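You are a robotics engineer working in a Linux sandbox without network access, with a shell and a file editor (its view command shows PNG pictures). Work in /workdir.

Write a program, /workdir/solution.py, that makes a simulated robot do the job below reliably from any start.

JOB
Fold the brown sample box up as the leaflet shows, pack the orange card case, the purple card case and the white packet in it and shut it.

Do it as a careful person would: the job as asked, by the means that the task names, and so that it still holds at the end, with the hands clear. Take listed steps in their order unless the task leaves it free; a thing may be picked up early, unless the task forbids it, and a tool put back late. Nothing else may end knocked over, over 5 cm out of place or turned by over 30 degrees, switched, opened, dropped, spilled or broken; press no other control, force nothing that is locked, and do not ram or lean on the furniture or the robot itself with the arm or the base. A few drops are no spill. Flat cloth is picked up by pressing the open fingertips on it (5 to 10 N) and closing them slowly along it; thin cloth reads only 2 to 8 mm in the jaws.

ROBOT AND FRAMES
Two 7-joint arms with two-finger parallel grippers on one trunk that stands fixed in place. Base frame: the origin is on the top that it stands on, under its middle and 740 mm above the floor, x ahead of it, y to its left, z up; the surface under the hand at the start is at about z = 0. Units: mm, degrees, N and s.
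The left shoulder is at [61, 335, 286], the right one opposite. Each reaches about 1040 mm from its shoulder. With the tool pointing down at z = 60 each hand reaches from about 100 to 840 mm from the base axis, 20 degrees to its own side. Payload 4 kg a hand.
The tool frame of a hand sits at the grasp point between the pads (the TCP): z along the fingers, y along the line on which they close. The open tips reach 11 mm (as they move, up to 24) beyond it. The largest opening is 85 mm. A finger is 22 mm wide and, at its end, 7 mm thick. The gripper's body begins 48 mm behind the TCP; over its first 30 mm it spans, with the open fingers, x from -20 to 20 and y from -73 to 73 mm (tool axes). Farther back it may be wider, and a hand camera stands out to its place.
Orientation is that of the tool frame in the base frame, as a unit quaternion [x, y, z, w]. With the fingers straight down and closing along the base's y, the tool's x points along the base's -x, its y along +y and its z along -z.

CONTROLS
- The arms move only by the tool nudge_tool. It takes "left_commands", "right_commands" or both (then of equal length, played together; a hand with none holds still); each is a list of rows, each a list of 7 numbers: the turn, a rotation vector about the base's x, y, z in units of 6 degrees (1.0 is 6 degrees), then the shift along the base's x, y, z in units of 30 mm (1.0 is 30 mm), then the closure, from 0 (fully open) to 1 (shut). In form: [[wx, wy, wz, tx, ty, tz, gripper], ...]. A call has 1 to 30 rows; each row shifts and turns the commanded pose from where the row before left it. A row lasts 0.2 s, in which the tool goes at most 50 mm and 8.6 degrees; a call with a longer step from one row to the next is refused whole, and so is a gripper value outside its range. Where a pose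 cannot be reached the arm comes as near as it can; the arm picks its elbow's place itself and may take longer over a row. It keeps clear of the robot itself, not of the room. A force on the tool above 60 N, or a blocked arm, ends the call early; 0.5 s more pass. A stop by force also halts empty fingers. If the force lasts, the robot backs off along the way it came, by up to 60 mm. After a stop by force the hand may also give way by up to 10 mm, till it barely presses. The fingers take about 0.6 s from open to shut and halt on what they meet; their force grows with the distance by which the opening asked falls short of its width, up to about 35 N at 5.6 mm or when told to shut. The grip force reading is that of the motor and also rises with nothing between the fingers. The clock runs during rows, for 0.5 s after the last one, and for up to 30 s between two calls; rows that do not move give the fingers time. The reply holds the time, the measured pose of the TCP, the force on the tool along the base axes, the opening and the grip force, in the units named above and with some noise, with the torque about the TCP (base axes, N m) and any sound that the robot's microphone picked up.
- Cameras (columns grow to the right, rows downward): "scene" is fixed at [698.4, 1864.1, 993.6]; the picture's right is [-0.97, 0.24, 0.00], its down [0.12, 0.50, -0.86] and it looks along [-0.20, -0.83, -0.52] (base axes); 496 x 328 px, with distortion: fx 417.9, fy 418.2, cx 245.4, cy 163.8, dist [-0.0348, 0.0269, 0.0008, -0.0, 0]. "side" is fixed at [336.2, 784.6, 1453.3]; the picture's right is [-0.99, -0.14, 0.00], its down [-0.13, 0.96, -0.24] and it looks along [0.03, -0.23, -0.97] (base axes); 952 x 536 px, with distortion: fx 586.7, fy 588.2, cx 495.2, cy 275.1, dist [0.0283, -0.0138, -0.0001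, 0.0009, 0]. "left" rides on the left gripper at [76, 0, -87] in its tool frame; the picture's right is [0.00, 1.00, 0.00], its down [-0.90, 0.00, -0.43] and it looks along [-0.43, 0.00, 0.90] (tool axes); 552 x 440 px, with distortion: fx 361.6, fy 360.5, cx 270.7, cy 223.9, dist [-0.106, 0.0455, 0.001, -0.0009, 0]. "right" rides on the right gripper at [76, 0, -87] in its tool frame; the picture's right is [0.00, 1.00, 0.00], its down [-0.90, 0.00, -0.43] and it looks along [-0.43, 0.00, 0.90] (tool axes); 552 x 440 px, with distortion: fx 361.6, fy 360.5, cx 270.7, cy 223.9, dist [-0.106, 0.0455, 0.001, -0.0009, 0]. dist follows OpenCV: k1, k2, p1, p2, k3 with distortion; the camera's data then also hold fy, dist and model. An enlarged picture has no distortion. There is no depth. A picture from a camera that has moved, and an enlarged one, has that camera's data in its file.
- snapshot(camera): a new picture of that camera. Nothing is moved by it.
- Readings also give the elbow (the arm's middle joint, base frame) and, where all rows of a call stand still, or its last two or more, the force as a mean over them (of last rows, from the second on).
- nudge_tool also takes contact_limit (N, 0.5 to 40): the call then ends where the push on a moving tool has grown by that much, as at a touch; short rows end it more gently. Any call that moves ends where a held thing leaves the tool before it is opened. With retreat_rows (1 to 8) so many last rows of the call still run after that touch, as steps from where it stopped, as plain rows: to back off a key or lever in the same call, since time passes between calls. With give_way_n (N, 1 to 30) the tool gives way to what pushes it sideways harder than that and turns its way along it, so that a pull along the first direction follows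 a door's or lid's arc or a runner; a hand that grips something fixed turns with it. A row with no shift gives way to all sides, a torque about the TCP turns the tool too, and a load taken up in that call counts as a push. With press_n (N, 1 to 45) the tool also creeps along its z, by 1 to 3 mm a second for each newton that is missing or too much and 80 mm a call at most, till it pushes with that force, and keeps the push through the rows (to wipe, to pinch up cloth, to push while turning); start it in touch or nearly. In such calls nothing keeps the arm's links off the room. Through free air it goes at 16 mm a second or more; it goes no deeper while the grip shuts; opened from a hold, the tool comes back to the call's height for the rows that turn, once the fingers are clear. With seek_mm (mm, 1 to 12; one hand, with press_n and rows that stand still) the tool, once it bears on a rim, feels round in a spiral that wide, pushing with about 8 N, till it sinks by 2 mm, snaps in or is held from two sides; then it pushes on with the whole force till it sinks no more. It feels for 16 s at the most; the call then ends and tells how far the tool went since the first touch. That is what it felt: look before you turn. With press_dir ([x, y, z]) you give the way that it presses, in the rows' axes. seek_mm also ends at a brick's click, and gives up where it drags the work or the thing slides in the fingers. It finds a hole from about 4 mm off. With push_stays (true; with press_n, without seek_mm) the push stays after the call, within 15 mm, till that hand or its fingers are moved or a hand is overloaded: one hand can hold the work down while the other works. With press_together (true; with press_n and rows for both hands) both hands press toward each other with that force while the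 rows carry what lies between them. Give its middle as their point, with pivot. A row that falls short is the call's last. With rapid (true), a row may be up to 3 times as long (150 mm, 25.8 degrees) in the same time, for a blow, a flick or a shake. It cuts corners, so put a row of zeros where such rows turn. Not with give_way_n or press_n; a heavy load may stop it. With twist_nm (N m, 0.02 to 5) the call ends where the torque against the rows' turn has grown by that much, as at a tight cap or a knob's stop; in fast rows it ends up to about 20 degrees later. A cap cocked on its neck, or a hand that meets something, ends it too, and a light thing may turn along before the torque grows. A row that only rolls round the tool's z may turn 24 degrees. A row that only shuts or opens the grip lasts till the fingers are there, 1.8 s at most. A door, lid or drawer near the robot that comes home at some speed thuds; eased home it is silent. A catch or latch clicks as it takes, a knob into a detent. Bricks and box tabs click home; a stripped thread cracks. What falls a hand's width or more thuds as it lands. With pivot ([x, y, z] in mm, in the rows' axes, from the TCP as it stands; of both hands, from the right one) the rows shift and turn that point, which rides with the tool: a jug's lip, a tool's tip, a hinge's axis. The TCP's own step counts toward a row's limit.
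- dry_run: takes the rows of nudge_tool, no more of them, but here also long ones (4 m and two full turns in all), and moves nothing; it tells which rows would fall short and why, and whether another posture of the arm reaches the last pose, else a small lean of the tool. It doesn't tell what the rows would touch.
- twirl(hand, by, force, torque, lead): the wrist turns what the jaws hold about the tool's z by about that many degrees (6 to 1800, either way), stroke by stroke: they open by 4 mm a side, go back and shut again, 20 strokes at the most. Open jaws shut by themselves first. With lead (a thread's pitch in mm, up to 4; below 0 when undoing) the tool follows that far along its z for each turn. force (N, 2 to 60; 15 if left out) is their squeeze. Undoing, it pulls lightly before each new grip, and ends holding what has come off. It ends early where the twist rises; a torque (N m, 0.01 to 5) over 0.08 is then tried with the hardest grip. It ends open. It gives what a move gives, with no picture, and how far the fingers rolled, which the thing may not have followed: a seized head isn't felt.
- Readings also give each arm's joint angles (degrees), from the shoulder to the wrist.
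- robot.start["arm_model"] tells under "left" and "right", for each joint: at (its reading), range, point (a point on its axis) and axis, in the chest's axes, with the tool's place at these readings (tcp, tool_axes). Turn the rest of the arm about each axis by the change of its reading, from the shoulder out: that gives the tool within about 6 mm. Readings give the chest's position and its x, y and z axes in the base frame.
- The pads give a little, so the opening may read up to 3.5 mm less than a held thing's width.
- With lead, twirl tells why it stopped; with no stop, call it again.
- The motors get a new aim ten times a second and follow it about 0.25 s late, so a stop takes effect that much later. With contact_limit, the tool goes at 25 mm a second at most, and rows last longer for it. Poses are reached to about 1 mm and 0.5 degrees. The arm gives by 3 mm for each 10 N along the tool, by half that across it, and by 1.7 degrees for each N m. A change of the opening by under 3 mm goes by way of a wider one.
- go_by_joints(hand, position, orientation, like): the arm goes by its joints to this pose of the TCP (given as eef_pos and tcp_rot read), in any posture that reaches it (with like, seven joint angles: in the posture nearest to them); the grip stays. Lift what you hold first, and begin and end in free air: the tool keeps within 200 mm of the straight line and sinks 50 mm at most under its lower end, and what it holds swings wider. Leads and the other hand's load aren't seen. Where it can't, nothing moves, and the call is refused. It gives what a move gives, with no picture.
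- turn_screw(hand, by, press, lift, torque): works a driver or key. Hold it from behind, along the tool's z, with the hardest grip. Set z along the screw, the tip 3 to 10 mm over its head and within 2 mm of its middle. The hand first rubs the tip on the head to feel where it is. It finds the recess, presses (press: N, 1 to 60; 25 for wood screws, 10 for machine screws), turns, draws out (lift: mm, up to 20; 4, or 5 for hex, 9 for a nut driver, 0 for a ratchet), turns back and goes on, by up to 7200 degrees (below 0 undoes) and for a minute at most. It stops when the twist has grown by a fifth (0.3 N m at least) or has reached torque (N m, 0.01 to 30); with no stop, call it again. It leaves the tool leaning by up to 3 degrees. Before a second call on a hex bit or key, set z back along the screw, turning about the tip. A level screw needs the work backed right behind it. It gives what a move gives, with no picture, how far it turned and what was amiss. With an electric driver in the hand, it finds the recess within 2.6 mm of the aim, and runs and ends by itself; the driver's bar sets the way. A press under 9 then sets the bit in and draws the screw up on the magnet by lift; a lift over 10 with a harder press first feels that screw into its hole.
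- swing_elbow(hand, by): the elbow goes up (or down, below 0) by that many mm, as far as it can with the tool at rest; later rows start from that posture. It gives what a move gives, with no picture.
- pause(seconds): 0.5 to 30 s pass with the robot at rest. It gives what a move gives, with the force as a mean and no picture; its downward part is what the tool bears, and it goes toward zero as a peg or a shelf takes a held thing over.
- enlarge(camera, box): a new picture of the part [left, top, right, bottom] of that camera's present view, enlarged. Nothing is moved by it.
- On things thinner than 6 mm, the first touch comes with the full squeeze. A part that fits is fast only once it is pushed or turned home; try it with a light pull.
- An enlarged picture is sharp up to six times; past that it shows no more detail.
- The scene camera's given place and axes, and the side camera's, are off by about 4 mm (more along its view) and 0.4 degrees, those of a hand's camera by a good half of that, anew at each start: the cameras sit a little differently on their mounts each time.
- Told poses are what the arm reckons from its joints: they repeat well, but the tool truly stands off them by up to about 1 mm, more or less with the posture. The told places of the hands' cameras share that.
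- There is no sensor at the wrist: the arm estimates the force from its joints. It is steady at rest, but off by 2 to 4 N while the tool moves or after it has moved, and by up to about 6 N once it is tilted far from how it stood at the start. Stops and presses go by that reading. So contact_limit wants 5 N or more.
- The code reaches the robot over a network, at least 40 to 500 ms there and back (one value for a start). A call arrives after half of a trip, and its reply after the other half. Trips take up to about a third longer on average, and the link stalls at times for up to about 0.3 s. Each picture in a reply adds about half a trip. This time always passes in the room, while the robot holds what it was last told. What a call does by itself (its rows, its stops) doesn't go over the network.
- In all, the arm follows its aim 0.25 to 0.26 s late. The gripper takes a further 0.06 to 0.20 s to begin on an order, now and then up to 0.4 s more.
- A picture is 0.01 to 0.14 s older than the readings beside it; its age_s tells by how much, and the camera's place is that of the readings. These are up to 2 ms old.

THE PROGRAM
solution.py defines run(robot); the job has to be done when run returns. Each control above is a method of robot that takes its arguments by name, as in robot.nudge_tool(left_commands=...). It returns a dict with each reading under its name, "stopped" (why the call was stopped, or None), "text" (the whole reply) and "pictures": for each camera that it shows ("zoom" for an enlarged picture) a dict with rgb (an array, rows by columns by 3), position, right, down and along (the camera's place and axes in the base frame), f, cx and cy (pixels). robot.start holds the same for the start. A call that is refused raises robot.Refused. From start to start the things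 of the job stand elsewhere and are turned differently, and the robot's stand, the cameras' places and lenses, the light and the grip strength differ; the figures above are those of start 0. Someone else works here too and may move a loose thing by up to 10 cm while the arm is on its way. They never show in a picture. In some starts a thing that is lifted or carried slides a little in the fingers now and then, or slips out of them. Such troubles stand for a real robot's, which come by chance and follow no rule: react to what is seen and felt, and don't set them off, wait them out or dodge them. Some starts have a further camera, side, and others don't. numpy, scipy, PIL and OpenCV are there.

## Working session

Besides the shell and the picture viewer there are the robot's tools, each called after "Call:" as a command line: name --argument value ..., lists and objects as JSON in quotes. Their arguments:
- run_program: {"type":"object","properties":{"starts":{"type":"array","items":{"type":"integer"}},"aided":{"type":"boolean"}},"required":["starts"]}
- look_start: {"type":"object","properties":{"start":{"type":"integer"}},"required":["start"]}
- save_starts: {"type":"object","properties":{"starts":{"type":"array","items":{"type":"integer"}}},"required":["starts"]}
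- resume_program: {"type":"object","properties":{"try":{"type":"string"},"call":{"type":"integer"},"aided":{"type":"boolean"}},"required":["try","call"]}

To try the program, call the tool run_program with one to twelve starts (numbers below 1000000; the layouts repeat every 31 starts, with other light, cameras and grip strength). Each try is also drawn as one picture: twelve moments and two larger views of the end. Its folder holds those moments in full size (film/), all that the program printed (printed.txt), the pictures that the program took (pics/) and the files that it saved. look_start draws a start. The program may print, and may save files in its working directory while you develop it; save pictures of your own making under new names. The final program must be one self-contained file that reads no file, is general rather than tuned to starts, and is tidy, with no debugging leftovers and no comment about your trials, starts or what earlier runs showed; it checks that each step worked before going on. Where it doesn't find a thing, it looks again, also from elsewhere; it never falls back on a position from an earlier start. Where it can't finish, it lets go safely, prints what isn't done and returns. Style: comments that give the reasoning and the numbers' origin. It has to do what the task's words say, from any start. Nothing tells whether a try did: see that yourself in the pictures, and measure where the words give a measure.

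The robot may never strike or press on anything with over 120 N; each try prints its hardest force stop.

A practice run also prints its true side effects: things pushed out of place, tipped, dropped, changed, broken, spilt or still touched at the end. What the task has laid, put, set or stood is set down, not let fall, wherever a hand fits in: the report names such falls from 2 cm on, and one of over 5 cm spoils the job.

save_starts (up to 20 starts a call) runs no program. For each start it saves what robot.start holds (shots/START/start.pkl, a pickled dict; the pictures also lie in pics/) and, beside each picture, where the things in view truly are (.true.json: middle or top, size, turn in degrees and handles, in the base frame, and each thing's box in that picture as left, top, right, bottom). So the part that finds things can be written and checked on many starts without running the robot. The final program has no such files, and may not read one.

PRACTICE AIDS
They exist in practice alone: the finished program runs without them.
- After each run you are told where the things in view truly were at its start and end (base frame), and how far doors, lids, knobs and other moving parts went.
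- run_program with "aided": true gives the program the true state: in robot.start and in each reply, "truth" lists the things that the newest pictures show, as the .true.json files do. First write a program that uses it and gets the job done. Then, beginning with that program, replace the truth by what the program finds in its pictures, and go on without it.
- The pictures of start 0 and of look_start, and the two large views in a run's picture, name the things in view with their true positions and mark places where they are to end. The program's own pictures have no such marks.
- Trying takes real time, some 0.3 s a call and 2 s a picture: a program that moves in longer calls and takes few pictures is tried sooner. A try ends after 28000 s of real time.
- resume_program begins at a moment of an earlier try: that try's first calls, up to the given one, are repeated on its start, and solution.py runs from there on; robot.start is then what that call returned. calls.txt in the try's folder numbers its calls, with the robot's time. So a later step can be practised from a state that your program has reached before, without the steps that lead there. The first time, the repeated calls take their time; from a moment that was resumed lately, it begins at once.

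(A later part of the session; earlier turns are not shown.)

```bash
cd /workdir && cat src/c_arm.py src/d_hands.py
```

```text
# ---------------------------------------------------------------- the arms and the room

# Link lengths and joint ranges follow robot.start["arm_model"].
SHOULDER = {"left": np.array([60.0, 330.0, 286.0]), "right": np.array([60.0, -330.0, 286.0])}
UPPER_ARM, FOREARM, WRIST = 420.8, 314.4, 309.5
FOLDED_REACH = 243.0             # shoulder to wrist with the elbow at its 145 degree limit
# N mm per radian, and mm per N for the tool itself: fitted to presses on the table in many postures.
JOINT_STIFFNESS = np.array([890e3] * 4 + [516e3] * 3)
GIVE_ALONG, GIVE_ACROSS = 0.28, 0.08
FULL_GAP = 85.0
TIP_X, TIP_Y = 11.0, 6.3         # half size of the two shut fingertips; one finger is TIP_Y thick

# The hand and the mast as balls (x, y, z, radius), fitted to their pictures.
HAND_BALLS = np.array([
    (0, 0, -85, 42), (0, 0, -130, 44), (0, 42, -65, 24), (0, -42, -65, 24),
    (80, 0, -98, 28), (-50, 0, -115, 18), (50, 0, -168, 36),
    (0, 0, -175, 44), (0, 0, -220, 46), (0, 0, -265, 48), (0, 0, -WRIST, 54)], float)
MAST_BALLS = np.array([(0, 0, 30, 45), (35, 0, 75, 32), (-70, 0, 65, 36)]
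                      + [(10 - 0.25 * z, 0, z, 26) for z in range(100, 1000, 45)], float)
FEET = [(60, 330, 50), (60, -330, 50), (15, 0, 55), (-60, 0, 45)]      # of the arms and the mast
FINGER_BALLS = 4                 # the first balls of an arm are its fingers
ELBOW_BALL = FINGER_BALLS + len(HAND_BALLS) + 4


def tip_reach(gap):
    """How far the fingertips stand beyond the TCP: they swing on 57.5 mm links."""
    return math.sqrt(57.5 ** 2 - (gap / 2 - 5.7) ** 2) - 33.8


def tip_extent(axes, direction):
    """How far the shut fingertips' rim stands out from the tool's axis in a direction."""
    return TIP_X * np.abs(direction @ axes[:, 0]) + TIP_Y * np.abs(direction @ axes[:, 1])


def arm_shape(hand, tcp, axes, gap=0.0, elbow=None):
    """For tool poses (n of them): the arm as balls, and the slack to its joint limits in mm.
    The elbow is taken at its highest place unless it is given."""
    tcp, axes = np.reshape(tcp, (-1, 3)), np.reshape(axes, (-1, 3, 3))
    shoulder, along = SHOULDER[hand], axes[:, :, 2]
    wrist = tcp - WRIST * along
    reach = np.linalg.norm(wrist - shoulder, axis=1)
    if elbow is None:
        out = unit(wrist - shoulder)
        ahead = np.clip((UPPER_ARM ** 2 - FOREARM ** 2 + reach ** 2) / (2 * reach), -UPPER_ARM, UPPER_ARM)
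        elbow = (shoulder + ahead[:, None] * out
                 + np.sqrt(UPPER_ARM ** 2 - ahead ** 2)[:, None] * unit(Z - out * out[:, 2:]))
    forearm = unit(wrist - elbow)
    bend = np.degrees(np.arccos(np.clip(dot(forearm, along), -1, 1)))
    roll = np.degrees(np.arctan2(dot(forearm, axes[:, :, 1]), dot(forearm, axes[:, :, 0])))
    # The wrist bends by 117 degrees at most. The elbow is thrown aside when the wrist is nearly
    # straight or right over the shoulder, and from about 150 degrees of roll on.
    slack = np.min([UPPER_ARM + FOREARM - reach, reach - FOLDED_REACH, np.linalg.norm((wrist - shoulder)[:, :2], axis=1) - 130,
                    4 * (117 - bend), 4 * (bend - 22), 2 * (150 - np.abs(roll))], axis=0)

    reach_of_tip = tip_reach(gap)
    fingers = [(0, s * y, z, r) for s in (-1, 1)
               for y, z, r in ((gap / 2, reach_of_tip - 14, 11), (gap * 0.37 + 20, reach_of_tip - 52, 18))]
    local = np.vstack([fingers, HAND_BALLS])
    links = [wrist + (elbow - wrist) * t for t in (0.2, 0.4, 0.6, 0.8)]
    links += [elbow + (shoulder - elbow) * t + 0 * wrist for t in (0, 0.17, 0.34, 0.5, 0.67, 0.84, 1)]
    links += [shoulder * (1, 1, t) + 0 * wrist for t in (0.7, 0.42, 0.14)]
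    centres = np.concatenate([tcp[:, None] + local[:, :3] @ axes.transpose(0, 2, 1), np.stack(links, axis=1)], axis=1)
    radii = np.concatenate([local[:, 3], [46] * 4, [58] + [52] * 6, [50] * 3])
    return np.concatenate([centres, np.broadcast_to(radii[:, None], (len(tcp), len(radii), 1))], axis=2), slack


class Chain:
    """An arm's joints. The robot takes the least joint motion for each row, so that the elbow
    drifts from its highest place; this rehearses where it goes."""

    def __init__(self, model, chest):
        self.points, self.axes = np.array(model["point"]) + chest, unit(model["axis"])
        self.readings, self.tcp = np.array(model["at"]), np.array(model["tcp"]) + chest

    def place(self, angles):
        """The joints' points and axes, the TCP and the tool's turn from the model's posture."""
        rotation, shift, points, axes = np.eye(3), np.zeros(3), [], []
        for point, axis, joint in zip(self.points, self.axes, turn(self.axes * (angles - self.readings)[:, None])):
            points.append(rotation @ point + shift)
            axes.append(rotation @ axis)
            rotation, shift = rotation @ joint, shift + rotation @ (point - joint @ point)
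        return np.array(points), np.array(axes), rotation @ self.tcp + shift, rotation

    def rehearse(self, angles, poses):
        """The joints' points and axes at each pose; the arm has the first pose at these angles."""
        angles = np.array(angles, float)
        _, _, first_tcp, first_turn = self.place(angles)
        postures = []
        for pose in poses:
            for _ in range(2):
                points, axes, tcp, rotation = self.place(angles)
                error = np.concatenate([(first_tcp + pose.tcp - poses[0].tcp - tcp) / 1000, np.radians(
                    turn_vector(pose.axes @ poses[0].axes.T @ first_turn @ rotation.T))])
                jacobian = np.vstack([np.cross(axes, tcp - points).T / 1000, axes.T])
                angles = angles + np.degrees(jacobian.T @ np.linalg.solve(jacobian @ jacobian.T + 1e-4 * np.eye(6), error))
            postures.append((points, axes))
        return postures


def yielding(posture, pose):
    """How far beyond a contact the tool has to be sent to give it the pose's push."""
    levers = np.cross(posture[1], pose.tip - posture[0])
    along = pose.axes[:, 2]
    return (levers @ pose.push / JOINT_STIFFNESS) @ levers + GIVE_ACROSS * pose.push + (GIVE_ALONG - GIVE_ACROSS) * along * (along @ pose.push)


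def gaps(balls, others):
    """For each of n sets of balls, the least gap to one set of other balls."""
    a, b = balls.astype(np.float32), others.reshape(-1, 4).astype(np.float32)
    square = dot(a[..., :3], a[..., :3])[..., None] + dot(b[:, :3], b[:, :3]) - 2 * a[..., :3] @ b[:, :3].T
    return (np.min(np.sqrt(np.maximum(square, 0)) - b[:, 3], axis=-1) - a[..., 3]).min(axis=-1)


def as_balls(points, radius=0.0):
    return np.column_stack([points, np.full(len(points), radius)])


class Room:
    """The table's outline, and the convex solids that must not be touched."""

    def __init__(self, table=None, solids=()):
        self.table = table
        self.solids = list(solids)

    def gaps(self, balls):
        """For each of n arms, the least gap of its moving part to the room and the mast."""
        moving = balls[:, :-4]
        least = np.minimum(gaps(moving, MAST_BALLS), np.min(moving[:, FINGER_BALLS:, 2] - moving[:, FINGER_BALLS:, 3], axis=1) + 20)
        for solid in self.solids:
            least = np.minimum(least, np.min(outside(moving, solid) - moving[..., 3], axis=1))
        return least

    def floor_gaps(self, points):
        """How far points on the table are from what stands on it."""
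        feet = [np.linalg.norm(points[..., :2] - foot[:2], axis=-1) - foot[2] for foot in FEET]
        return np.min(feet + [outside(points[..., :3] * (1, 1, 0), solid) for solid in self.solids], axis=0)


# ---------------------------------------------------------------- moving the hands

LEAST_APART = 0.0                # between the two arms' balls, which are a little oversize
NO_PUSH = np.zeros(3)


class Pose:
    """A place of the TCP, the tool's axes, the opening of the jaws and the force that the tips exert."""

    push = NO_PUSH

    def __init__(self, tcp, axes, gap=0.0, push=NO_PUSH):
        self.tcp, self.axes, self.gap, self.push = np.array(tcp, float), np.array(axes, float), float(gap), np.array(push, float)

    @classmethod
    def of_tip(cls, tip, axes, gap=0.0, push=NO_PUSH):
        return cls(tip - tip_reach(gap) * axes[:, 2], axes, gap, push)

    @property
    def tip(self):
        return self.tcp + tip_reach(self.gap) * self.axes[:, 2]

    def shifted(self, shift):
        return Pose(self.tcp + shift, self.axes, self.gap)

    def lifted_to(self, height):
        return self.shifted(max(0.0, height - self.tip[2]) * Z)

    def opened(self, gap):
        return Pose(self.tcp, self.axes, gap)

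    def pushing(self, push):
        return Pose(self.tcp, self.axes, self.gap, push)

    def placed(self, box):
        """This pose of the box's frame in the base frame."""
        return Pose(box.point(self.tcp), box.axes @ self.axes, self.gap, box.axes @ self.push)


def between(a, b, step=45.0, turning=8.0):
    """Poses that lead straight from a to b (b included), one for each row of 0.2 s."""
    spin = turn_vector(b.axes @ a.axes.T)
    length = np.linalg.norm(b.tcp - a.tcp) + 0.6 * np.linalg.norm(b.push - a.push)      # an arm gives by about 0.6 mm per N
    count = max(1, math.ceil(max(length / step, np.linalg.norm(spin) / turning) - 1e-6))
    return [Pose(a.tcp + (b.tcp - a.tcp) * t, turn(spin * t) @ a.axes, a.gap + (b.gap - a.gap) * t, a.push + (b.push - a.push) * t)
            for t in np.arange(1, count + 1) / count]


def shape_of(hand, poses, elbows=None):
    return arm_shape(hand, [p.tcp for p in poses], [p.axes for p in poses], max(p.gap for p in poses), elbows)


def to_polar(hand, pose):
    """Distance and bearing from the shoulder, height, camera's side and lean. Straight lines
    in these terms go round the arm's base and never roll the wrist through its limit."""
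    up = -pose.axes[:, 2]
    lean = unit(up * (1, 1, 0)) * np.degrees(np.arccos(min(1.0, up[2])))
    out = pose.tcp - SHOULDER[hand]
    camera = bearing((turn(np.cross(lean, Z)) @ pose.axes)[:, 0])
    return np.array([math.hypot(*out[:2]), bearing(out), pose.tcp[2], wrap(camera - bearing(out)), *lean[:2]])


def from_polar(hand, polar):
    polar = np.atleast_2d(polar)
    tcp = SHOULDER[hand] * (1, 1, 0) + polar[:, :1] * level(polar[:, 1]) + polar[:, 2:3] * Z
    return tcp, downward(polar[:, 1] + polar[:, 3], np.column_stack([polar[:, 4:], np.zeros(len(polar))]))


def polar_rows(a, b):
    """How many rows a straight line in polar terms takes."""
    d = b - a
    shift = math.hypot(d[0], math.radians(d[1]) * max(a[0], b[0]), d[2])
    return max(shift / 44, math.hypot(d[1] + d[3], d[4], d[5]) / 8.0, 1e-3)


class Hands:
    """Sends rows to the robot and keeps track of the commanded poses."""

    def __init__(self, robot):
        self.robot = robot
        self.reply = robot.start
        self.aim = {hand: self.measured(hand) for hand in HANDS}
        self.lead = dict.fromkeys(HANDS, NO_PUSH)       # how far beyond its aim a pushing hand is sent
        self.chains = {hand: Chain(robot.start["arm_model"][hand], np.array(robot.start["chest position"])) for hand in HANDS}

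    def measured(self, hand):
        return Pose(self.reply[hand + "_eef_pos"], Rotation.from_quat(self.reply[hand + "_tcp_rot"]).as_matrix(),
                    np.clip(self.reply[hand + "_finger_gap"], 0, FULL_GAP))

    def force(self, hand):
        return np.array(self.reply[hand + "_wrist_force"], float)

    def shape(self, hand):
        """The arm's balls as it stands."""
        pose = self.measured(hand)
        return arm_shape(hand, pose.tcp, pose.axes, pose.gap, np.array(self.reply[hand + "_elbow"], float))[0][0]

    def call(self, name, **arguments):
        reply = getattr(self.robot, name)(**arguments)
        if "left_eef_pos" in reply:
            self.reply = reply
        return reply

    def follow(self, hand, poses, **options):
        """Goes through the poses, a row for each, more where they lie far apart.
        Returns None, or the reason why the hand stopped or fell short."""
        leads = [NO_PUSH] * len(poses)
        if any(pose.push.any() for pose in poses):
            postures = self.chains[hand].rehearse(self.reply[hand + "_joint angles"], [self.aim[hand], *poses])[1:]
            leads = list(map(yielding, postures, poses))
        path = [self.aim[hand].shifted(self.lead[hand])]
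        for pose, lead in zip(poses, leads):
            path += between(path[-1], pose.shifted(lead), 49.0, 8.5)
        for first in range(0, len(path) - 1, 30):
            part = path[first:first + 31]
            rows = [[*map(float, turn_vector(b.axes @ a.axes.T) / 6), *map(float, (b.tcp - a.tcp) / 30),
                     float(np.clip(1 - b.gap / FULL_GAP, 0, 1))] for a, b in zip(part, part[1:])]
            reply = self.call("nudge_tool", **{hand + "_commands": rows}, **options)
            if reply["stopped"] or "out of reach" in reply["text"]:
                self.aim[hand] = part[-1]
                self.resume(hand)
                return reply["stopped"] or "out of reach"
        if poses:
            self.aim[hand], self.lead[hand] = poses[-1], leads[-1]
        return None

    def resume(self, hand):
        """After a stop the robot takes the measured pose as the commanded one."""
        self.aim[hand], self.lead[hand] = self.measured(hand).opened(self.aim[hand].gap), NO_PUSH

    def go(self, hand, pose, step=45.0, **options):
        return self.follow(hand, between(self.aim[hand], pose, step), **options)

    def traverse(self, hand, poses, room):
        """Follows a route through free air. Routes are planned with the elbow at its highest, so it
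        is swung back up wherever it would drift far, or toward the room or the other arm."""
        other, swung = self.shape(OTHER[hand]), False
        while poses:
            postures = self.chains[hand].rehearse(self.reply[hand + "_joint angles"], [self.aim[hand], *poses])[1:]
            elbows = np.array([points[3] for points, _ in postures])
            planned, _ = shape_of(hand, poses)
            real, _ = shape_of(hand, poses, elbows)
            drift = np.linalg.norm(elbows - planned[:, ELBOW_BALL, :3], axis=1)
            free = [np.minimum(room.gaps(balls), gaps(balls[:, :-4], other)) for balls in (real, planned)]
            risky = np.flatnonzero((drift > 150) | (free[0] < np.minimum(free[1] - 8, 25)))
            count = max(int(swung), risky[0] - 1) if len(risky) else len(poses)
            part, poses = poses[:count], poses[count:]
            stop = self.follow(hand, part + part[-1:])
            if stop:
                return stop
            if poses or drift[-1] > 45:
                self.call("swing_elbow", hand=hand, by=250)
                swung = True
            # At rest in free air the reading is the truth; later rows are steps from it.
            self.aim[hand] = self.measured(hand).opened(self.aim[hand].gap)
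        return None

    def route(self, hand, goal, room, cloud, then=(), other=None, load=None):
        """Poses that lead to the goal clear of the room, of the other arm and of the balls in
        `cloud`, or None. The other arm must also be clear of the poses that follow `then`.
        `load` are the balls of a held thing in the tool's frame.
        Tried are the direct way, ways over the top, and random detours."""
        other = self.shape(OTHER[hand]) if other is None else other
        if gaps(shape_of(hand, [goal, *then])[0][:, :-4], other).min() < LEAST_APART:
            return None
        start = self.aim[hand]
        gap = max(start.gap, goal.gap)
        a, b = to_polar(hand, start), to_polar(hand, goal)

        def freedom(polar):
            tcp, axes = from_polar(hand, polar)
            balls, slack = arm_shape(hand, tcp, axes, gap)
            if load is not None:
                held = np.concatenate([tcp[:, None] + load[:, :3] @ axes.transpose(0, 2, 1), np.tile(load[:, 3:], (len(tcp), 1, 1))], axis=2)
                slack = np.min([slack, gaps(held, cloud), room.floor_gaps(held).min(axis=1) + np.maximum(tcp[:, 2] - 300, 0) - 20], axis=0)
            return np.min([slack + 10, room.gaps(balls), gaps(balls[:, :-4], other),
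                           gaps(balls[:, :FINGER_BALLS + 7], cloud)], axis=0)

        def raised(polar, height):
            return np.array([*polar[:2], max(polar[2], height), *polar[3:]])

        ways = [[a, b]] + [[a, raised(a, height), raised(b, height), b] for height in (60, 95, 130, 190, 260, 340, 420)]
        chance = np.random.default_rng(0)
        for _ in range(250):
            height = chance.uniform(110, 450)
            via = raised(a + (b - a) * chance.uniform(-0.1, 1.1, 6), height) + chance.normal(0, (90, 10, 0, 25, 5, 5))
            ways.append([a, raised(a, height * chance.uniform(0.3, 1)), via, raised(b, height * chance.uniform(0.3, 1)), b])
        # A hand that stands close to something must be able to leave, and to arrive.
        leaving, arriving = np.minimum(freedom([a, b]) - 3, 15.0)
        for way in sorted(ways, key=lambda way: sum(map(polar_rows, way, way[1:]))):
            polar = np.vstack([np.linspace(p, q, math.ceil(polar_rows(p, q)) + 1)[1:]
                               for p, q in zip(way, way[1:]) if np.any(p != q)] or [b])
            rows = np.arange(len(polar))
            needed = np.minimum(15.0, np.minimum(leaving + 2 * rows, arriving + 2 * rows[::-1]))
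            if np.all(freedom(polar) >= needed):
                return [Pose(tcp, axes, goal.gap) for tcp, axes in zip(*from_polar(hand, polar))]
        return None
```

```bash
cd /workdir && cat src/e_plan.py src/f_strokes.py
```

```text
# ---------------------------------------------------------------- sharing a fold between the hands

HOVER = 75.0                     # height of the fingertips before and after a stroke
AMPLE = 35.0                     # more clearance than this counts for nothing


def key_poses(way):
    """A few poses that stand for a path when its clearance is reckoned."""
    keys = [way[0]]
    for pose in way:
        if min(np.linalg.norm(pose.tcp - key.tcp) + 150 * np.abs(pose.axes - key.axes).max() for key in keys) > 28:
            keys.append(pose)
    return keys


def pressing_pose(point, axes):
    """The shut fingers touching a level face at this point."""
    return Pose.of_tip(point + tip_extent(axes, Z) * Z, axes)


LEANS = [np.zeros(3)] + [size * level(side) for size in (14, 28, 40) for side in range(0, 360, 45)]


def holding_choices(hand, stroke, box, room):
    """Every way for this hand to pin the box: poses, balls, freedom and awkwardness."""
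    points = box.point(stroke.holds)
    facing = bearing(points.mean(0) - SHOULDER[hand])
    rolls, leans = (np.array(v) for v in zip(*[(roll, lean) for roll in range(-120, 121, 30) for lean in LEANS]))
    axes = np.tile(downward(facing + rolls, leans @ turn(facing * Z).T), (len(points), 1, 1))
    tips = np.repeat(points, len(rolls), axis=0)
    awkward = np.tile(0.2 * np.linalg.norm(leans, axis=1) + 0.02 * np.abs(rolls), len(points))
    balls, freedom = arm_shape(hand, tips + 4 * Z - tip_reach(0) * axes[:, :, 2], axes)
    keep = freedom > 0
    tips, axes, balls, freedom, awkward = (v[keep] for v in (tips, axes, balls, freedom, awkward))
    if len(tips):
        freedom = np.minimum(freedom, room.gaps(balls))
        pinned = box.lid_down() if stroke.holds[0, 1] > HALF_Y else box
        card = np.vstack([pinned.folded(stage).cloud() for stage in stroke.stages])
        card = card[card[:, 2] > points[0, 2] + 6]
        if len(card):
            freedom = np.minimum(freedom, gaps(balls[:, :FINGER_BALLS + 7], as_balls(card)) + 15)
    return tips, axes, balls, freedom, awkward


class Share:
    """Which hand works, where the other one presses, and the paths that they take in turn."""

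    def __init__(self, score, worker=None, hold=None, legs=()):
        self.score, self.worker, self.hold, self.legs = score, worker, hold, legs


def reach_of(hand, keys, box, room):
    """The arm's balls at these poses of the box's frame, its least freedom there, and a small
    cost for the wrist's roll."""
    balls, slack = shape_of(hand, [key.placed(box) for key in keys])
    free = min(AMPLE, slack.min(), room.gaps(balls).min()) if slack.min() > 0 else slack.min()
    roll = wrap(bearing(box.axes @ keys[0].axes[:, 0]) - bearing(box.point(keys[0].tcp) - SHOULDER[hand]))
    return balls, free, 0.02 * abs(roll)


class Stroke:
    """One fold, in the box's frame: `ways` are the paths that the working hand may take,
    `holds` the points where the other one may pin the box, `stages` the folds on the way."""

    def __init__(self, name, ways, holds, stages, press=36.0):
        self.name, self.ways, self.stages, self.press = name, ways, stages, press
        self.holds = np.array(holds, float)
        self.keys = [key_poses(way) for way in ways]

    def share(self, box, room, held=None, enough=math.inf):
        """The roomiest way to do it, or the first one that scores `enough`.
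        `held` is (hand, pose) of a hold that may be kept."""
        best = Share(0.0)
        for worker in HANDS:
            holder = OTHER[worker]
            paths = [(*reach_of(worker, keys, box, room), way) for way, keys in zip(self.ways, self.keys)]
            paths = [path for path in paths if path[1] - path[2] > best.score]
            if not paths:
                continue
            tips, axes, holding, freedom, awkward = holding_choices(holder, self, box, room)
            if held and held[0] == holder and len(tips):
                # A hold that stays keeps the box where it was measured.
                apart = np.linalg.norm(tips - held[1].tip, axis=1) + 100 * np.abs(axes - held[1].axes).max(axis=(1, 2))
                awkward = np.where(apart == apart.min(), awkward - 8 * (apart < 25), awkward)
            for balls, free, cost, way in sorted(paths, key=lambda path: path[2] - path[1]):
                hope = np.minimum(freedom, free) - awkward - cost
                order = np.argsort(-hope)
                for first in range(0, len(order), 40):
                    batch = order[first:first + 40]
                    if hope[batch[0]] <= best.score:
                        break
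                    apart = gaps(holding[batch], balls[:, :-4]) + 10
                    scores = np.minimum(hope[batch], apart - awkward[batch] - cost)
                    if scores.max() > best.score:
                        i = batch[scores.argmax()]
                        best = Share(scores.max(), worker, pressing_pose(box.local(tips[i]), box.axes.T @ axes[i]), [way])
                        if best.score >= enough:
                            return best
        return best


class Duet:
    """A fold in which the hands take turns. `leading` and `answering` are the choices for each,
    as lists of paths; an answer begins with the pose that pins the box, clear of the `stage`."""

    def __init__(self, name, leading, answering, stage, press):
        self.name, self.stage, self.press = name, stage, press
        self.parts = [[(legs, [key_poses(leg) + leg[-1:] for leg in legs]) for legs in choices] for choices in (leading, answering)]

    def choices(self, hand, part, box, room):
        for legs, keys in part:
            balls, free, cost = reach_of(hand, sum(keys, []), box, room)
            if free > cost:
                yield np.split(balls, np.cumsum([len(leg) for leg in keys])[:-1]), free, cost, legs

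    def share(self, box, room, held=None, enough=math.inf):
        best = Share(0.0)
        card = box.folded(self.stage).cloud()
        card = as_balls(card[card[:, 2] > WALL + 15])
        for worker in HANDS:
            leads = list(self.choices(worker, self.parts[0], box, room))
            answers = [(balls, min(free, gaps(balls[0][:, :FINGER_BALLS + 7], card).min() + 20), cost, legs)
                       for balls, free, cost, legs in self.choices(OTHER[worker], self.parts[1], box, room)] if leads else []
            pairs = [(min(lead[1], answer[1]), lead[2] + answer[2], lead, answer) for lead in leads for answer in answers]
            for free, cost, lead, answer in sorted(pairs, key=lambda pair: pair[1] - pair[0]):
                if free - cost <= best.score:
                    break
                turns = [answer[0][0], *itertools.chain(*zip(lead[0], answer[0][1:]))]
                apart = min(gaps(moving[:, :-4], waiting[-1]).min() for waiting, moving in zip(turns, turns[1:])) + 10
                if min(free, apart) - cost > best.score:
                    best = Share(min(free, apart) - cost, worker, answer[3][0][0], list(itertools.chain(*zip(lead[3], answer[3][1:]))))
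                    if best.score >= enough:
                        return best
        return best



# ---------------------------------------------------------------- the folding strokes (box frame)

def facing_pose(point, facing, axes, push=NO_PUSH):
    """The shut fingers, touching this point with the rim that looks along `facing`."""
    facing = unit(facing - axes[:, 2] * (axes[:, 2] @ facing))
    return Pose.of_tip(point - tip_extent(axes, facing) * facing, axes, push=push)


def linked(corners):
    """A path through (pose, mm per row) pairs."""
    way = [corners[0][0]]
    for pose, step in corners[1:]:
        way += between(way[-1], pose, step)
    return way


def lifting_way(hinge, away, length, torque, push, rest, axes, handed):
    """Raises a panel that lies flat. No finger gets under it, so one corner of the fingertips
    pushes on the cut edge and lifts it a few mm by friction while the tool rolls. That leaves the
    other corner below the edge; a small twist hands the edge over to that corner's flank, from
    which it cannot slip off. `torque` (N mm) is what the crease takes, `handed` is 1 or -1."""
    width = 2 * tip_extent(axes, np.cross(Z, away))
    overlap = 5.5
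    roll, twist = np.degrees(np.arcsin(overlap / width)), np.degrees(np.arcsin(1.8 / width))
    handover = np.degrees(np.arcsin((overlap + 0.045 * length) / length))

    def at(angle, force, rolled, twisted, below):
        radial, square = cos(angle) * away + sin(angle) * Z, cos(angle) * Z - sin(angle) * away
        tool = turn(handed * rolled * roll * away) @ turn(handed * twisted * twist * Z) @ axes
        corner = hinge + length * radial + CARD / 2 * (Z - square) + (tip_extent(tool, Z) - below) * Z
        bending = torque / length * np.interp(angle, (0, 15, 22, 45), (0, 1, 1, 0.65))
        return facing_pose(corner, -away, tool, bending * square - force * radial)

    if length * sin(rest) > 12:
        # The edge stands high enough for the flank to meet it at once.
        touch = at(min(rest, 90), 0, 0, 0, 9)
        beside = touch.shifted((12 + length / 15) * away)
        way = linked([(beside.lifted_to(max(HOVER, beside.tip[2] + 30)), 0), (beside, 25), (touch, 8)])
        return way + [at(angle, push * np.interp(angle, (18, 60), (1, 0)), 0, 0, 9) for angle in np.arange(90, rest, -6)[::-1]]

    beside = at(0, 0, 0, 1, 0.6).shifted(7 * away)
    way = linked([(beside.lifted_to(HOVER), 0), (beside.lifted_to(12), 32), (beside, 5), (beside, 5), (at(0, push, 0, 1, 0.6), 4)])
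    way += [way[-1]] + [at(handover * t, push, t, 1, overlap * t) for t in (0.25, 0.5, 0.75, 1)]
    way += [at(handover, push, 1, twisted, overlap) for twisted in (1, 0.3, -0.3, -1)]
    for angle in np.linspace(handover, 90, 13 + int(length / 20))[1:]:
        fading = np.interp(angle, (25, 65), (1, 0))
        way.append(at(angle, push * np.interp(angle, (18, 60), (1, 0)), fading, -fading, np.interp(angle, (42, 90), (overlap, overlap + 1.5))))
    return way


def overfolding_way(hinge, away, radius, end, force, axes):
    """Presses a standing panel on inward to `end` degrees, then lets it come back."""
    def at(angle, push):
        outward = sin(angle) * away - cos(angle) * Z
        face = hinge + CARD / 2 * (Z + outward) + radius * (cos(angle) * away + sin(angle) * Z)
        return facing_pose(face, -away, axes, -push * outward)

    way = [at(angle, force) for angle in np.linspace(98, end, round((end - 90) / 8))]
    way += [way[-1]] * 2 + [at(angle, 0) for angle in np.arange(end - 20, 60, -20)]
    return way + between(way[-1], way[-1].shifted(6 * away).lifted_to(HOVER), 30)


def square_tools(away):
    """Upright tools that meet an edge with a flat face of the fingers, for either way of rolling."""
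    return [(downward(bearing(away) + quarter), handed) for quarter in (0, 90, 180, 270) for handed in (1, -1)]


def flap_ways(hinge, away, length, torque, push, rest, end):
    return [lifting_way(hinge, away, length, torque, push, rest, axes, handed)
            + overfolding_way(hinge, away, length - 7, end, 0.75 * torque / (length - 7), axes)
            for axes, handed in square_tools(away)]


def side_stroke(side, folds):
    """A crease springs back to about 0.63 * (furthest angle - 20 degrees). The roots of its ears
    stop a side near 145 degrees, so it comes to rest near 77; the front wall squares it later."""
    s = SIDES[side]
    ways = flap_ways(np.array([s * HALF_X, 0, 0]), s * X, WALL, 220, 12, folds[side + " side"], 165)
    holds = [(s * x, y, CARD) for x in (-55, -20, 15) for y in (-25, 0, 25)]
    return Stroke(side + " side", ways, holds, [{side + " side": angle} for angle in (90, 137)])


def ear_stroke(side, end, folds):
    """The fingers sweep round the ear's crease, which leans with the side, to 160 degrees."""
    s, e = SIDES[side], {"front": -1, "back": 1}[end]
    name = f"{side} {end} ear"
    lean = folds[side + " side"]
    height = 16.0

    def way(axes):
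        def at(angle):
            box = Box(0, 0, 0, {side + " side": lean, name: angle})
            low, top = box.on_panel(name, [(s * 125, e * (EAR_Y + 34)), (s * 164.7, e * (EAR_Y + 34))], 0)
            low = low + (top - low) * np.clip((height - low[2]) / (top[2] - low[2]), 0, 1)
            outward = unit(-box.placing(name)[0][:, 2] * (1, 1, 0))
            touched = max(low, top, key=lambda point: point @ outward)
            return facing_pose(touched * (1, 1, 0) + height * Z, -outward, axes)

        first = min(folds[name], 30)
        beside = at(first).shifted(s * 14 * X)
        path = linked([(beside.lifted_to(HOVER), 0), (beside, 25), (beside, 8), (at(first), 8)])
        path += [at(angle) for angle in np.arange(160, first, -10)[::-1]] + [at(160)] * 2 + [at(angle) for angle in (135, 110, 85, 65)]
        return path + between(path[-1], path[-1].lifted_to(HOVER), 30)

    holds = [(s * x, -e * y, CARD) for x in (-70, -35, 0) for y in (-25, 0, 25)]
    holds += [(x, y, CARD) for x in (-60, 0, 60) for y in (95, 160)]
    return Stroke(name, [way(downward(camera)) for camera in range(0, 360, 45)], holds, [{name: 90}], press=18)


def on_inner_wall(x, wall, top, inner, radius):
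    """A point of the inner wall's outer face, `radius` from its crease, and the outward normal there."""
    box = Box(0, 0, 0, {"front wall": wall, "wall top": top, "inner wall": inner})
    return box.on_panel("inner wall", (x, FRONT_CREASE - TOP - radius), 0), -box.placing("inner wall")[0][:, 2]


def kinking_way(x, axes):
    """Pushes the upright panel on. The sides stop the front wall near 98 degrees, so the wall
    top's crease yields. Going further would jam the panel on the ears; the hand leaves instead."""
    way = []
    for folds in ((83, 12, 11), (89, 12, 11), (95, 13, 12), (98, 19, 13), (98, 26, 14), (98, 34, 14), (98, 42, 14), (98, 50, 14)):
        face, outward = on_inner_wall(x, *folds, 35)
        way.append(facing_pose(face, Y, axes, -9 * outward))
    last = way[-1].shifted(0 * Z)
    return way + linked([(way[-1], 0), (last.shifted(14 * Z - 5 * Y), 8), (last.shifted(32 * Z - 35 * Y), 12), (last.shifted(55 * Z - 65 * Y), 20)])


def front_wall_stroke(folds):
    """Front wall, wall top and inner wall go up as one panel, by the edge between the tabs."""
    rest = folds["front wall"] + (folds["wall top"] + folds["inner wall"]) / 2
    ways = [lifting_way(np.array([x, -HALF_Y, 0]), -Y, WALL + TOP + INNER, 400, 13, rest, axes, handed) + kinking_way(x, axes)
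            for x in (-25, 0, 25) for axes, handed in square_tools(-Y) if abs(axes[1, 1]) > 0.5]
    holds = [(x, y, CARD) for x in (-70, -35, 0, 35, 70) for y in (15, 35)]
    return Stroke("front wall", ways, holds, [{"front wall": 90}], press=40)


def rolling_way(wall, roll, camera):
    """The fingertips' end face carries the inner wall's edge over and down, with the front wall
    kept under 86 degrees so that the ears can slip beneath the wall top. Level, the panel lies on
    the ears and takes some 35 N; pushed ever more outward it then snaps down to the front wall.
    A press on the wall top clicks the tabs into their slots."""
    def at(tip, push, lean):
        return Pose.of_tip(np.array(tip, float), downward(camera, lean * Y), push=push)

    def on_edge(wall, slope, push, lean):
        top = min(slope - wall - 10, 90)
        return at(on_inner_wall(0, wall, top, slope - wall - top, INNER + 0.5)[0], push, lean)

    first = wall + roll
    touch = on_edge(wall, first, NO_PUSH, -12)
    way = linked([(touch.shifted(25 * Z), 0), (touch.shifted(4 * Z), 12), (touch.pushing((0, 2, -11)), 4)])
    for slope in np.arange(187, first + 4, -8)[::-1]:
        way.append(on_edge(np.interp(slope, (min(first + 15, 149), 150, 190), (wall, 76, 84)), slope,
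                           (0, np.interp(slope, (90, 150, 180), (5, 2, -2)), np.interp(slope, (90, 140), (-11, -8))),
                           np.interp(slope, (110, 190), (-12, 15))))
    # Places of the fingertips (y, z) and forces (y, z) as the panel gives way.
    for y, z, outward, down in ((-26, 41, 2, 24), (-26, 40, 11, 31), (-26.5, 39, 16, 34), (-29, 34, 20, 30), (-30, 32, 28, 27)):
        way += between(way[-1], at((0, y, z), (0, -outward, -down), 15), 3.5)
    home = at((0, -53, 13), (0, -21, 0), 8)
    clear = at((0, -35, 16), NO_PUSH, 8)
    top = at((0, -67, WALL + CARD), NO_PUSH, 0)
    pressed = top.pushing(-34 * Z)
    return way + linked([(way[-1], 0), (home, 3.5), (home, 1), (home.shifted(0 * Z), 6), (clear, 8), (clear.lifted_to(66), 20),
                         (top.shifted(18 * Z), 20), (top.shifted(2 * Z), 8), (pressed, 4), (pressed, 1),
                         (top.shifted(2 * Z), 7), (top.lifted_to(HOVER + 10), 20)])[1:]


def roll_stroke(folds):
    """The hold lies in line with the outward push, so that the box cannot turn about it."""
    ways = [rolling_way(folds["front wall"], folds["wall top"] + folds["inner wall"], camera) for camera in (90, -90)]
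    holds = [(0, y, CARD) for y in (55, 95, 140, 185)]
    return Stroke("inner wall", ways, holds, [{"front wall": 90}], press=46)


def back_wall_stroke(folds):
    """Lifting the long lid would bend the wrong crease. So the back wall is pinned instead and the
    tray tipped up by a side: that breaks the wall's crease and leaves the lid's end off the table."""
    def tipped(pose, angle):
        hinge = np.array([0, HALF_Y, CARD / 2])
        return Pose.of_tip(hinge + turn(-angle * X) @ (pose.tip - hinge), turn(-angle * X) @ pose.axes)

    ways = []
    for s, camera, lean in itertools.product((-1, 1), (90, -90), (-30, -15)):
        grip = Pose.of_tip(np.array([s * HALF_X, -5, 20.0]), downward(camera, lean * Y))
        wide = grip.opened(30)
        arc = [tipped(grip, angle) for angle in np.arange(0, 55, 6)]
        ways.append(linked([(wide.lifted_to(HOVER), 0), (wide, 20)]) + [grip] * 4 + arc + arc[::-1] + [wide] * 3
                    + between(wide, wide.lifted_to(HOVER), 25))
    return Stroke("back wall", ways, [(x, 102, CARD) for x in (-45, 0, 45)], [{}], press=30)


def wing_stroke(side, folds):
    """Pressed nearly flat on the lid, a wing comes to rest upright, as it must to pass inside the side."""
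    s = SIDES[side]
    ways = flap_ways(np.array([s * LID_X, 197, 0]), s * X, FLAP, 200, 13, folds[side + " lid wing"], 177)
    holds = [(s * x, y, CARD) for x in (-55, -20, 15) for y in (170, 195, 220)]
    return Stroke(side + " lid wing", ways, holds, [{side + " lid wing": 90}], press=40)


def flap_stroke(folds):
    """The box has no catch: the flap's spring against the inner wall is what keeps the lid down.
    So it is bent no further than tucking it in takes, and comes to rest near 50 degrees."""
    ways = flap_ways(np.array([0, FLAP_CREASE, 0]), Y, FLAP, 330, 17, folds["lid flap"], 106)
    holds = [(x, y, CARD) for x in (-15, 0, 15) for y in (132, 150)]
    return Stroke("lid flap", ways, holds, [{"lid flap": 90}], press=44)


def behind_lid(wall, lid, axes):
    """The fingers pushing the lid on: with their flank on its end while it leans back over them,
    then with their rim on its outer face, ever nearer to the crease to leave the flap free."""
    box = Box(0, 0, 0, {"back wall": wall, "lid": lid})
    upright = bearing(-axes[1:, 2])
    radius = np.interp(wall + lid, (upright, 110, 150), (LID - 12, 85, 70))
    end, spot = box.on_panel("lid", [(0, FLAP_CREASE + 1), (0, LID_CREASE + radius)], 0)
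    point = end + min(13, end[2] - 8) * axes[:, 2] if wall + lid < upright else spot
    return facing_pose(point, -Y, axes, 220 / radius * box.placing("lid")[0][:, 2])


def raising_legs(folds, camera, lean):
    """One hand's part in shutting the box: it raises the back wall, brings the lid over, and then
    pins it beside its crease, which holds the box and takes the spring out of the lid."""
    wall, lid = folds["back wall"], folds["lid"]
    axes = downward(camera, lean * Y)
    touch = behind_lid(wall, lid, axes).pushing(NO_PUSH)
    beside = touch.shifted(32 * Y)          # beyond the flap, which overhangs the lid's end
    bent = max(lid, 15)
    rising = linked([(beside.lifted_to(max(HOVER, beside.tip[2]) + 25), 0), (beside, 25), (touch, 8)])
    rising += [behind_lid(angle, np.interp(angle, (wall, wall + 12), (lid, bent)), axes) for angle in np.arange(90, wall, -5.5)[::-1]]
    rising += [behind_lid(90, angle, axes) for angle in np.arange(57, bent, -5)[::-1]]
    over = behind_lid(90, 63, axes)
    pin = facing_pose(Box(0, 0, 0, {"back wall": 90, "lid": 63}).on_panel("lid", (0, LID_CREASE + 11), 0), -Y, downward(camera))
    pinning = linked([(over, 0), (over.shifted(8 * Z + 5 * Y), 5), (pin.shifted(14 * Z + 3 * Y), 14), (pin.shifted(3 * Z), 5), (pin.pushing(-20 * Z), 4)])
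    leaving = linked([(pin, 0), (pin.shifted(6 * Z), 4), (pin.shifted(50 * Z + 70 * Y), 25)])
    return [rising, [behind_lid(90, 60, axes), over], pinning, leaving]


def tucking_legs(folds, camera, lean):
    """The other hand's part: it pins the front wall, leaning out from under the flap, and stays till
    the lid is so low that the box cannot shoot away. Then it tucks the flap in and presses the lid flush."""
    axes = downward(camera, -15 * Y)

    def on_flap(lid, flap, force):
        box = Box(0, 0, 0, {"back wall": 90, "lid": lid, "lid flap": flap})
        return facing_pose(box.on_panel("lid flap", (0, FLAP_CREASE + 27), 0), Y, axes, -force * box.placing("lid")[0][:, 1])

    hold = pressing_pose(np.array([0, -69, WALL + CARD]), downward(camera, -lean * Y))
    rest = min(folds["lid flap"], 75)
    waiting = on_flap(57, rest, 0).shifted(18 * Z - 22 * Y)
    off = linked([(hold, 0), (hold.shifted(4 * Z), 5), (hold.shifted(6 * Z - 48 * Y), 15), (waiting, 25)])
    touching = linked([(waiting, 0), (on_flap(63, rest, 0).shifted(9 * Z - 4 * Y), 12), (on_flap(64, rest + 3, 1), 4)])
    # The flap's edge clears the inner wall from 97 degrees on, as it comes level with the wall top.
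    tucks = [on_flap(*state) for state in ((65, 78, 3), (66, 90, 4), (68, 98, 4), (72, 98, 4), (76, 97, 4))]
    free = tucks[-1].shifted(-13 * Y)
    lid = pressing_pose(np.array([0, -47, WALL + CARD + 0.5]), axes)
    tucking = linked([(touching[-1], 0), *((pose, 4) for pose in tucks), (free, 3), (free.shifted(45 * Z), 15),
                      (lid.shifted(47 * Z), 15), (lid.shifted(32 * Z), 10), (lid.shifted(15 * Z), 4)])
    flush, top = (pressing_pose(np.array([0, y, WALL + CARD + 0.5]), downward(camera)) for y in (-47, -68))
    pressing = linked([(tucking[-1], 0), (flush, 3), (flush, 1), (flush.shifted(9 * Z), 5), (top.shifted(9 * Z), 12), (top.shifted(2 * Z), 5)])
    pressing += linked([(pressing[-1], 0), (top.pushing(-24 * Z), 4), (top.shifted(3 * Z), 6), (top.shifted(50 * Z), 20)])
    return [[hold], off, touching, tucking, pressing]


def closing_duet(folds):
    cameras = range(0, 360, 45)
    return Duet("lid", [raising_legs(folds, camera, lean) for lean in (20, 5) for camera in cameras],
                [tucking_legs(folds, camera, lean) for lean in (30, 42) for camera in cameras],
                {"back wall": 90, "lid": 57}, press=30)


# The leaflet's steps up to the packing: the stroke, the folds that it should leave, and the least
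# angles at which it counts as done.
SQUARED = dict.fromkeys(("front wall", "wall top", "inner wall", "left side", "right side", "left front ear", "right front ear"), 90)
STEPS = (
    [(functools.partial(side_stroke, side), {side + " side": 76}, 62) for side in SIDES]
    + [(functools.partial(ear_stroke, side, "front"), {side + " front ear": 80}, 62) for side in SIDES]
    + [(front_wall_stroke, {"front wall": 56, "wall top": 25}, 58), (roll_stroke, SQUARED, 600)]
    + [(functools.partial(ear_stroke, side, "back"), {side + " back ear": 80}, 66) for side in SIDES]
    + [(back_wall_stroke, {"back wall": 9, "lid": 5}, 7)]
    + [(functools.partial(wing_stroke, side), {side + " lid wing": 90}, 85) for side in SIDES]
    + [(flap_stroke, {"lid flap": 51}, 38)])
SHUT = {"back wall": 88, "lid": 92, "lid flap": 87}
```

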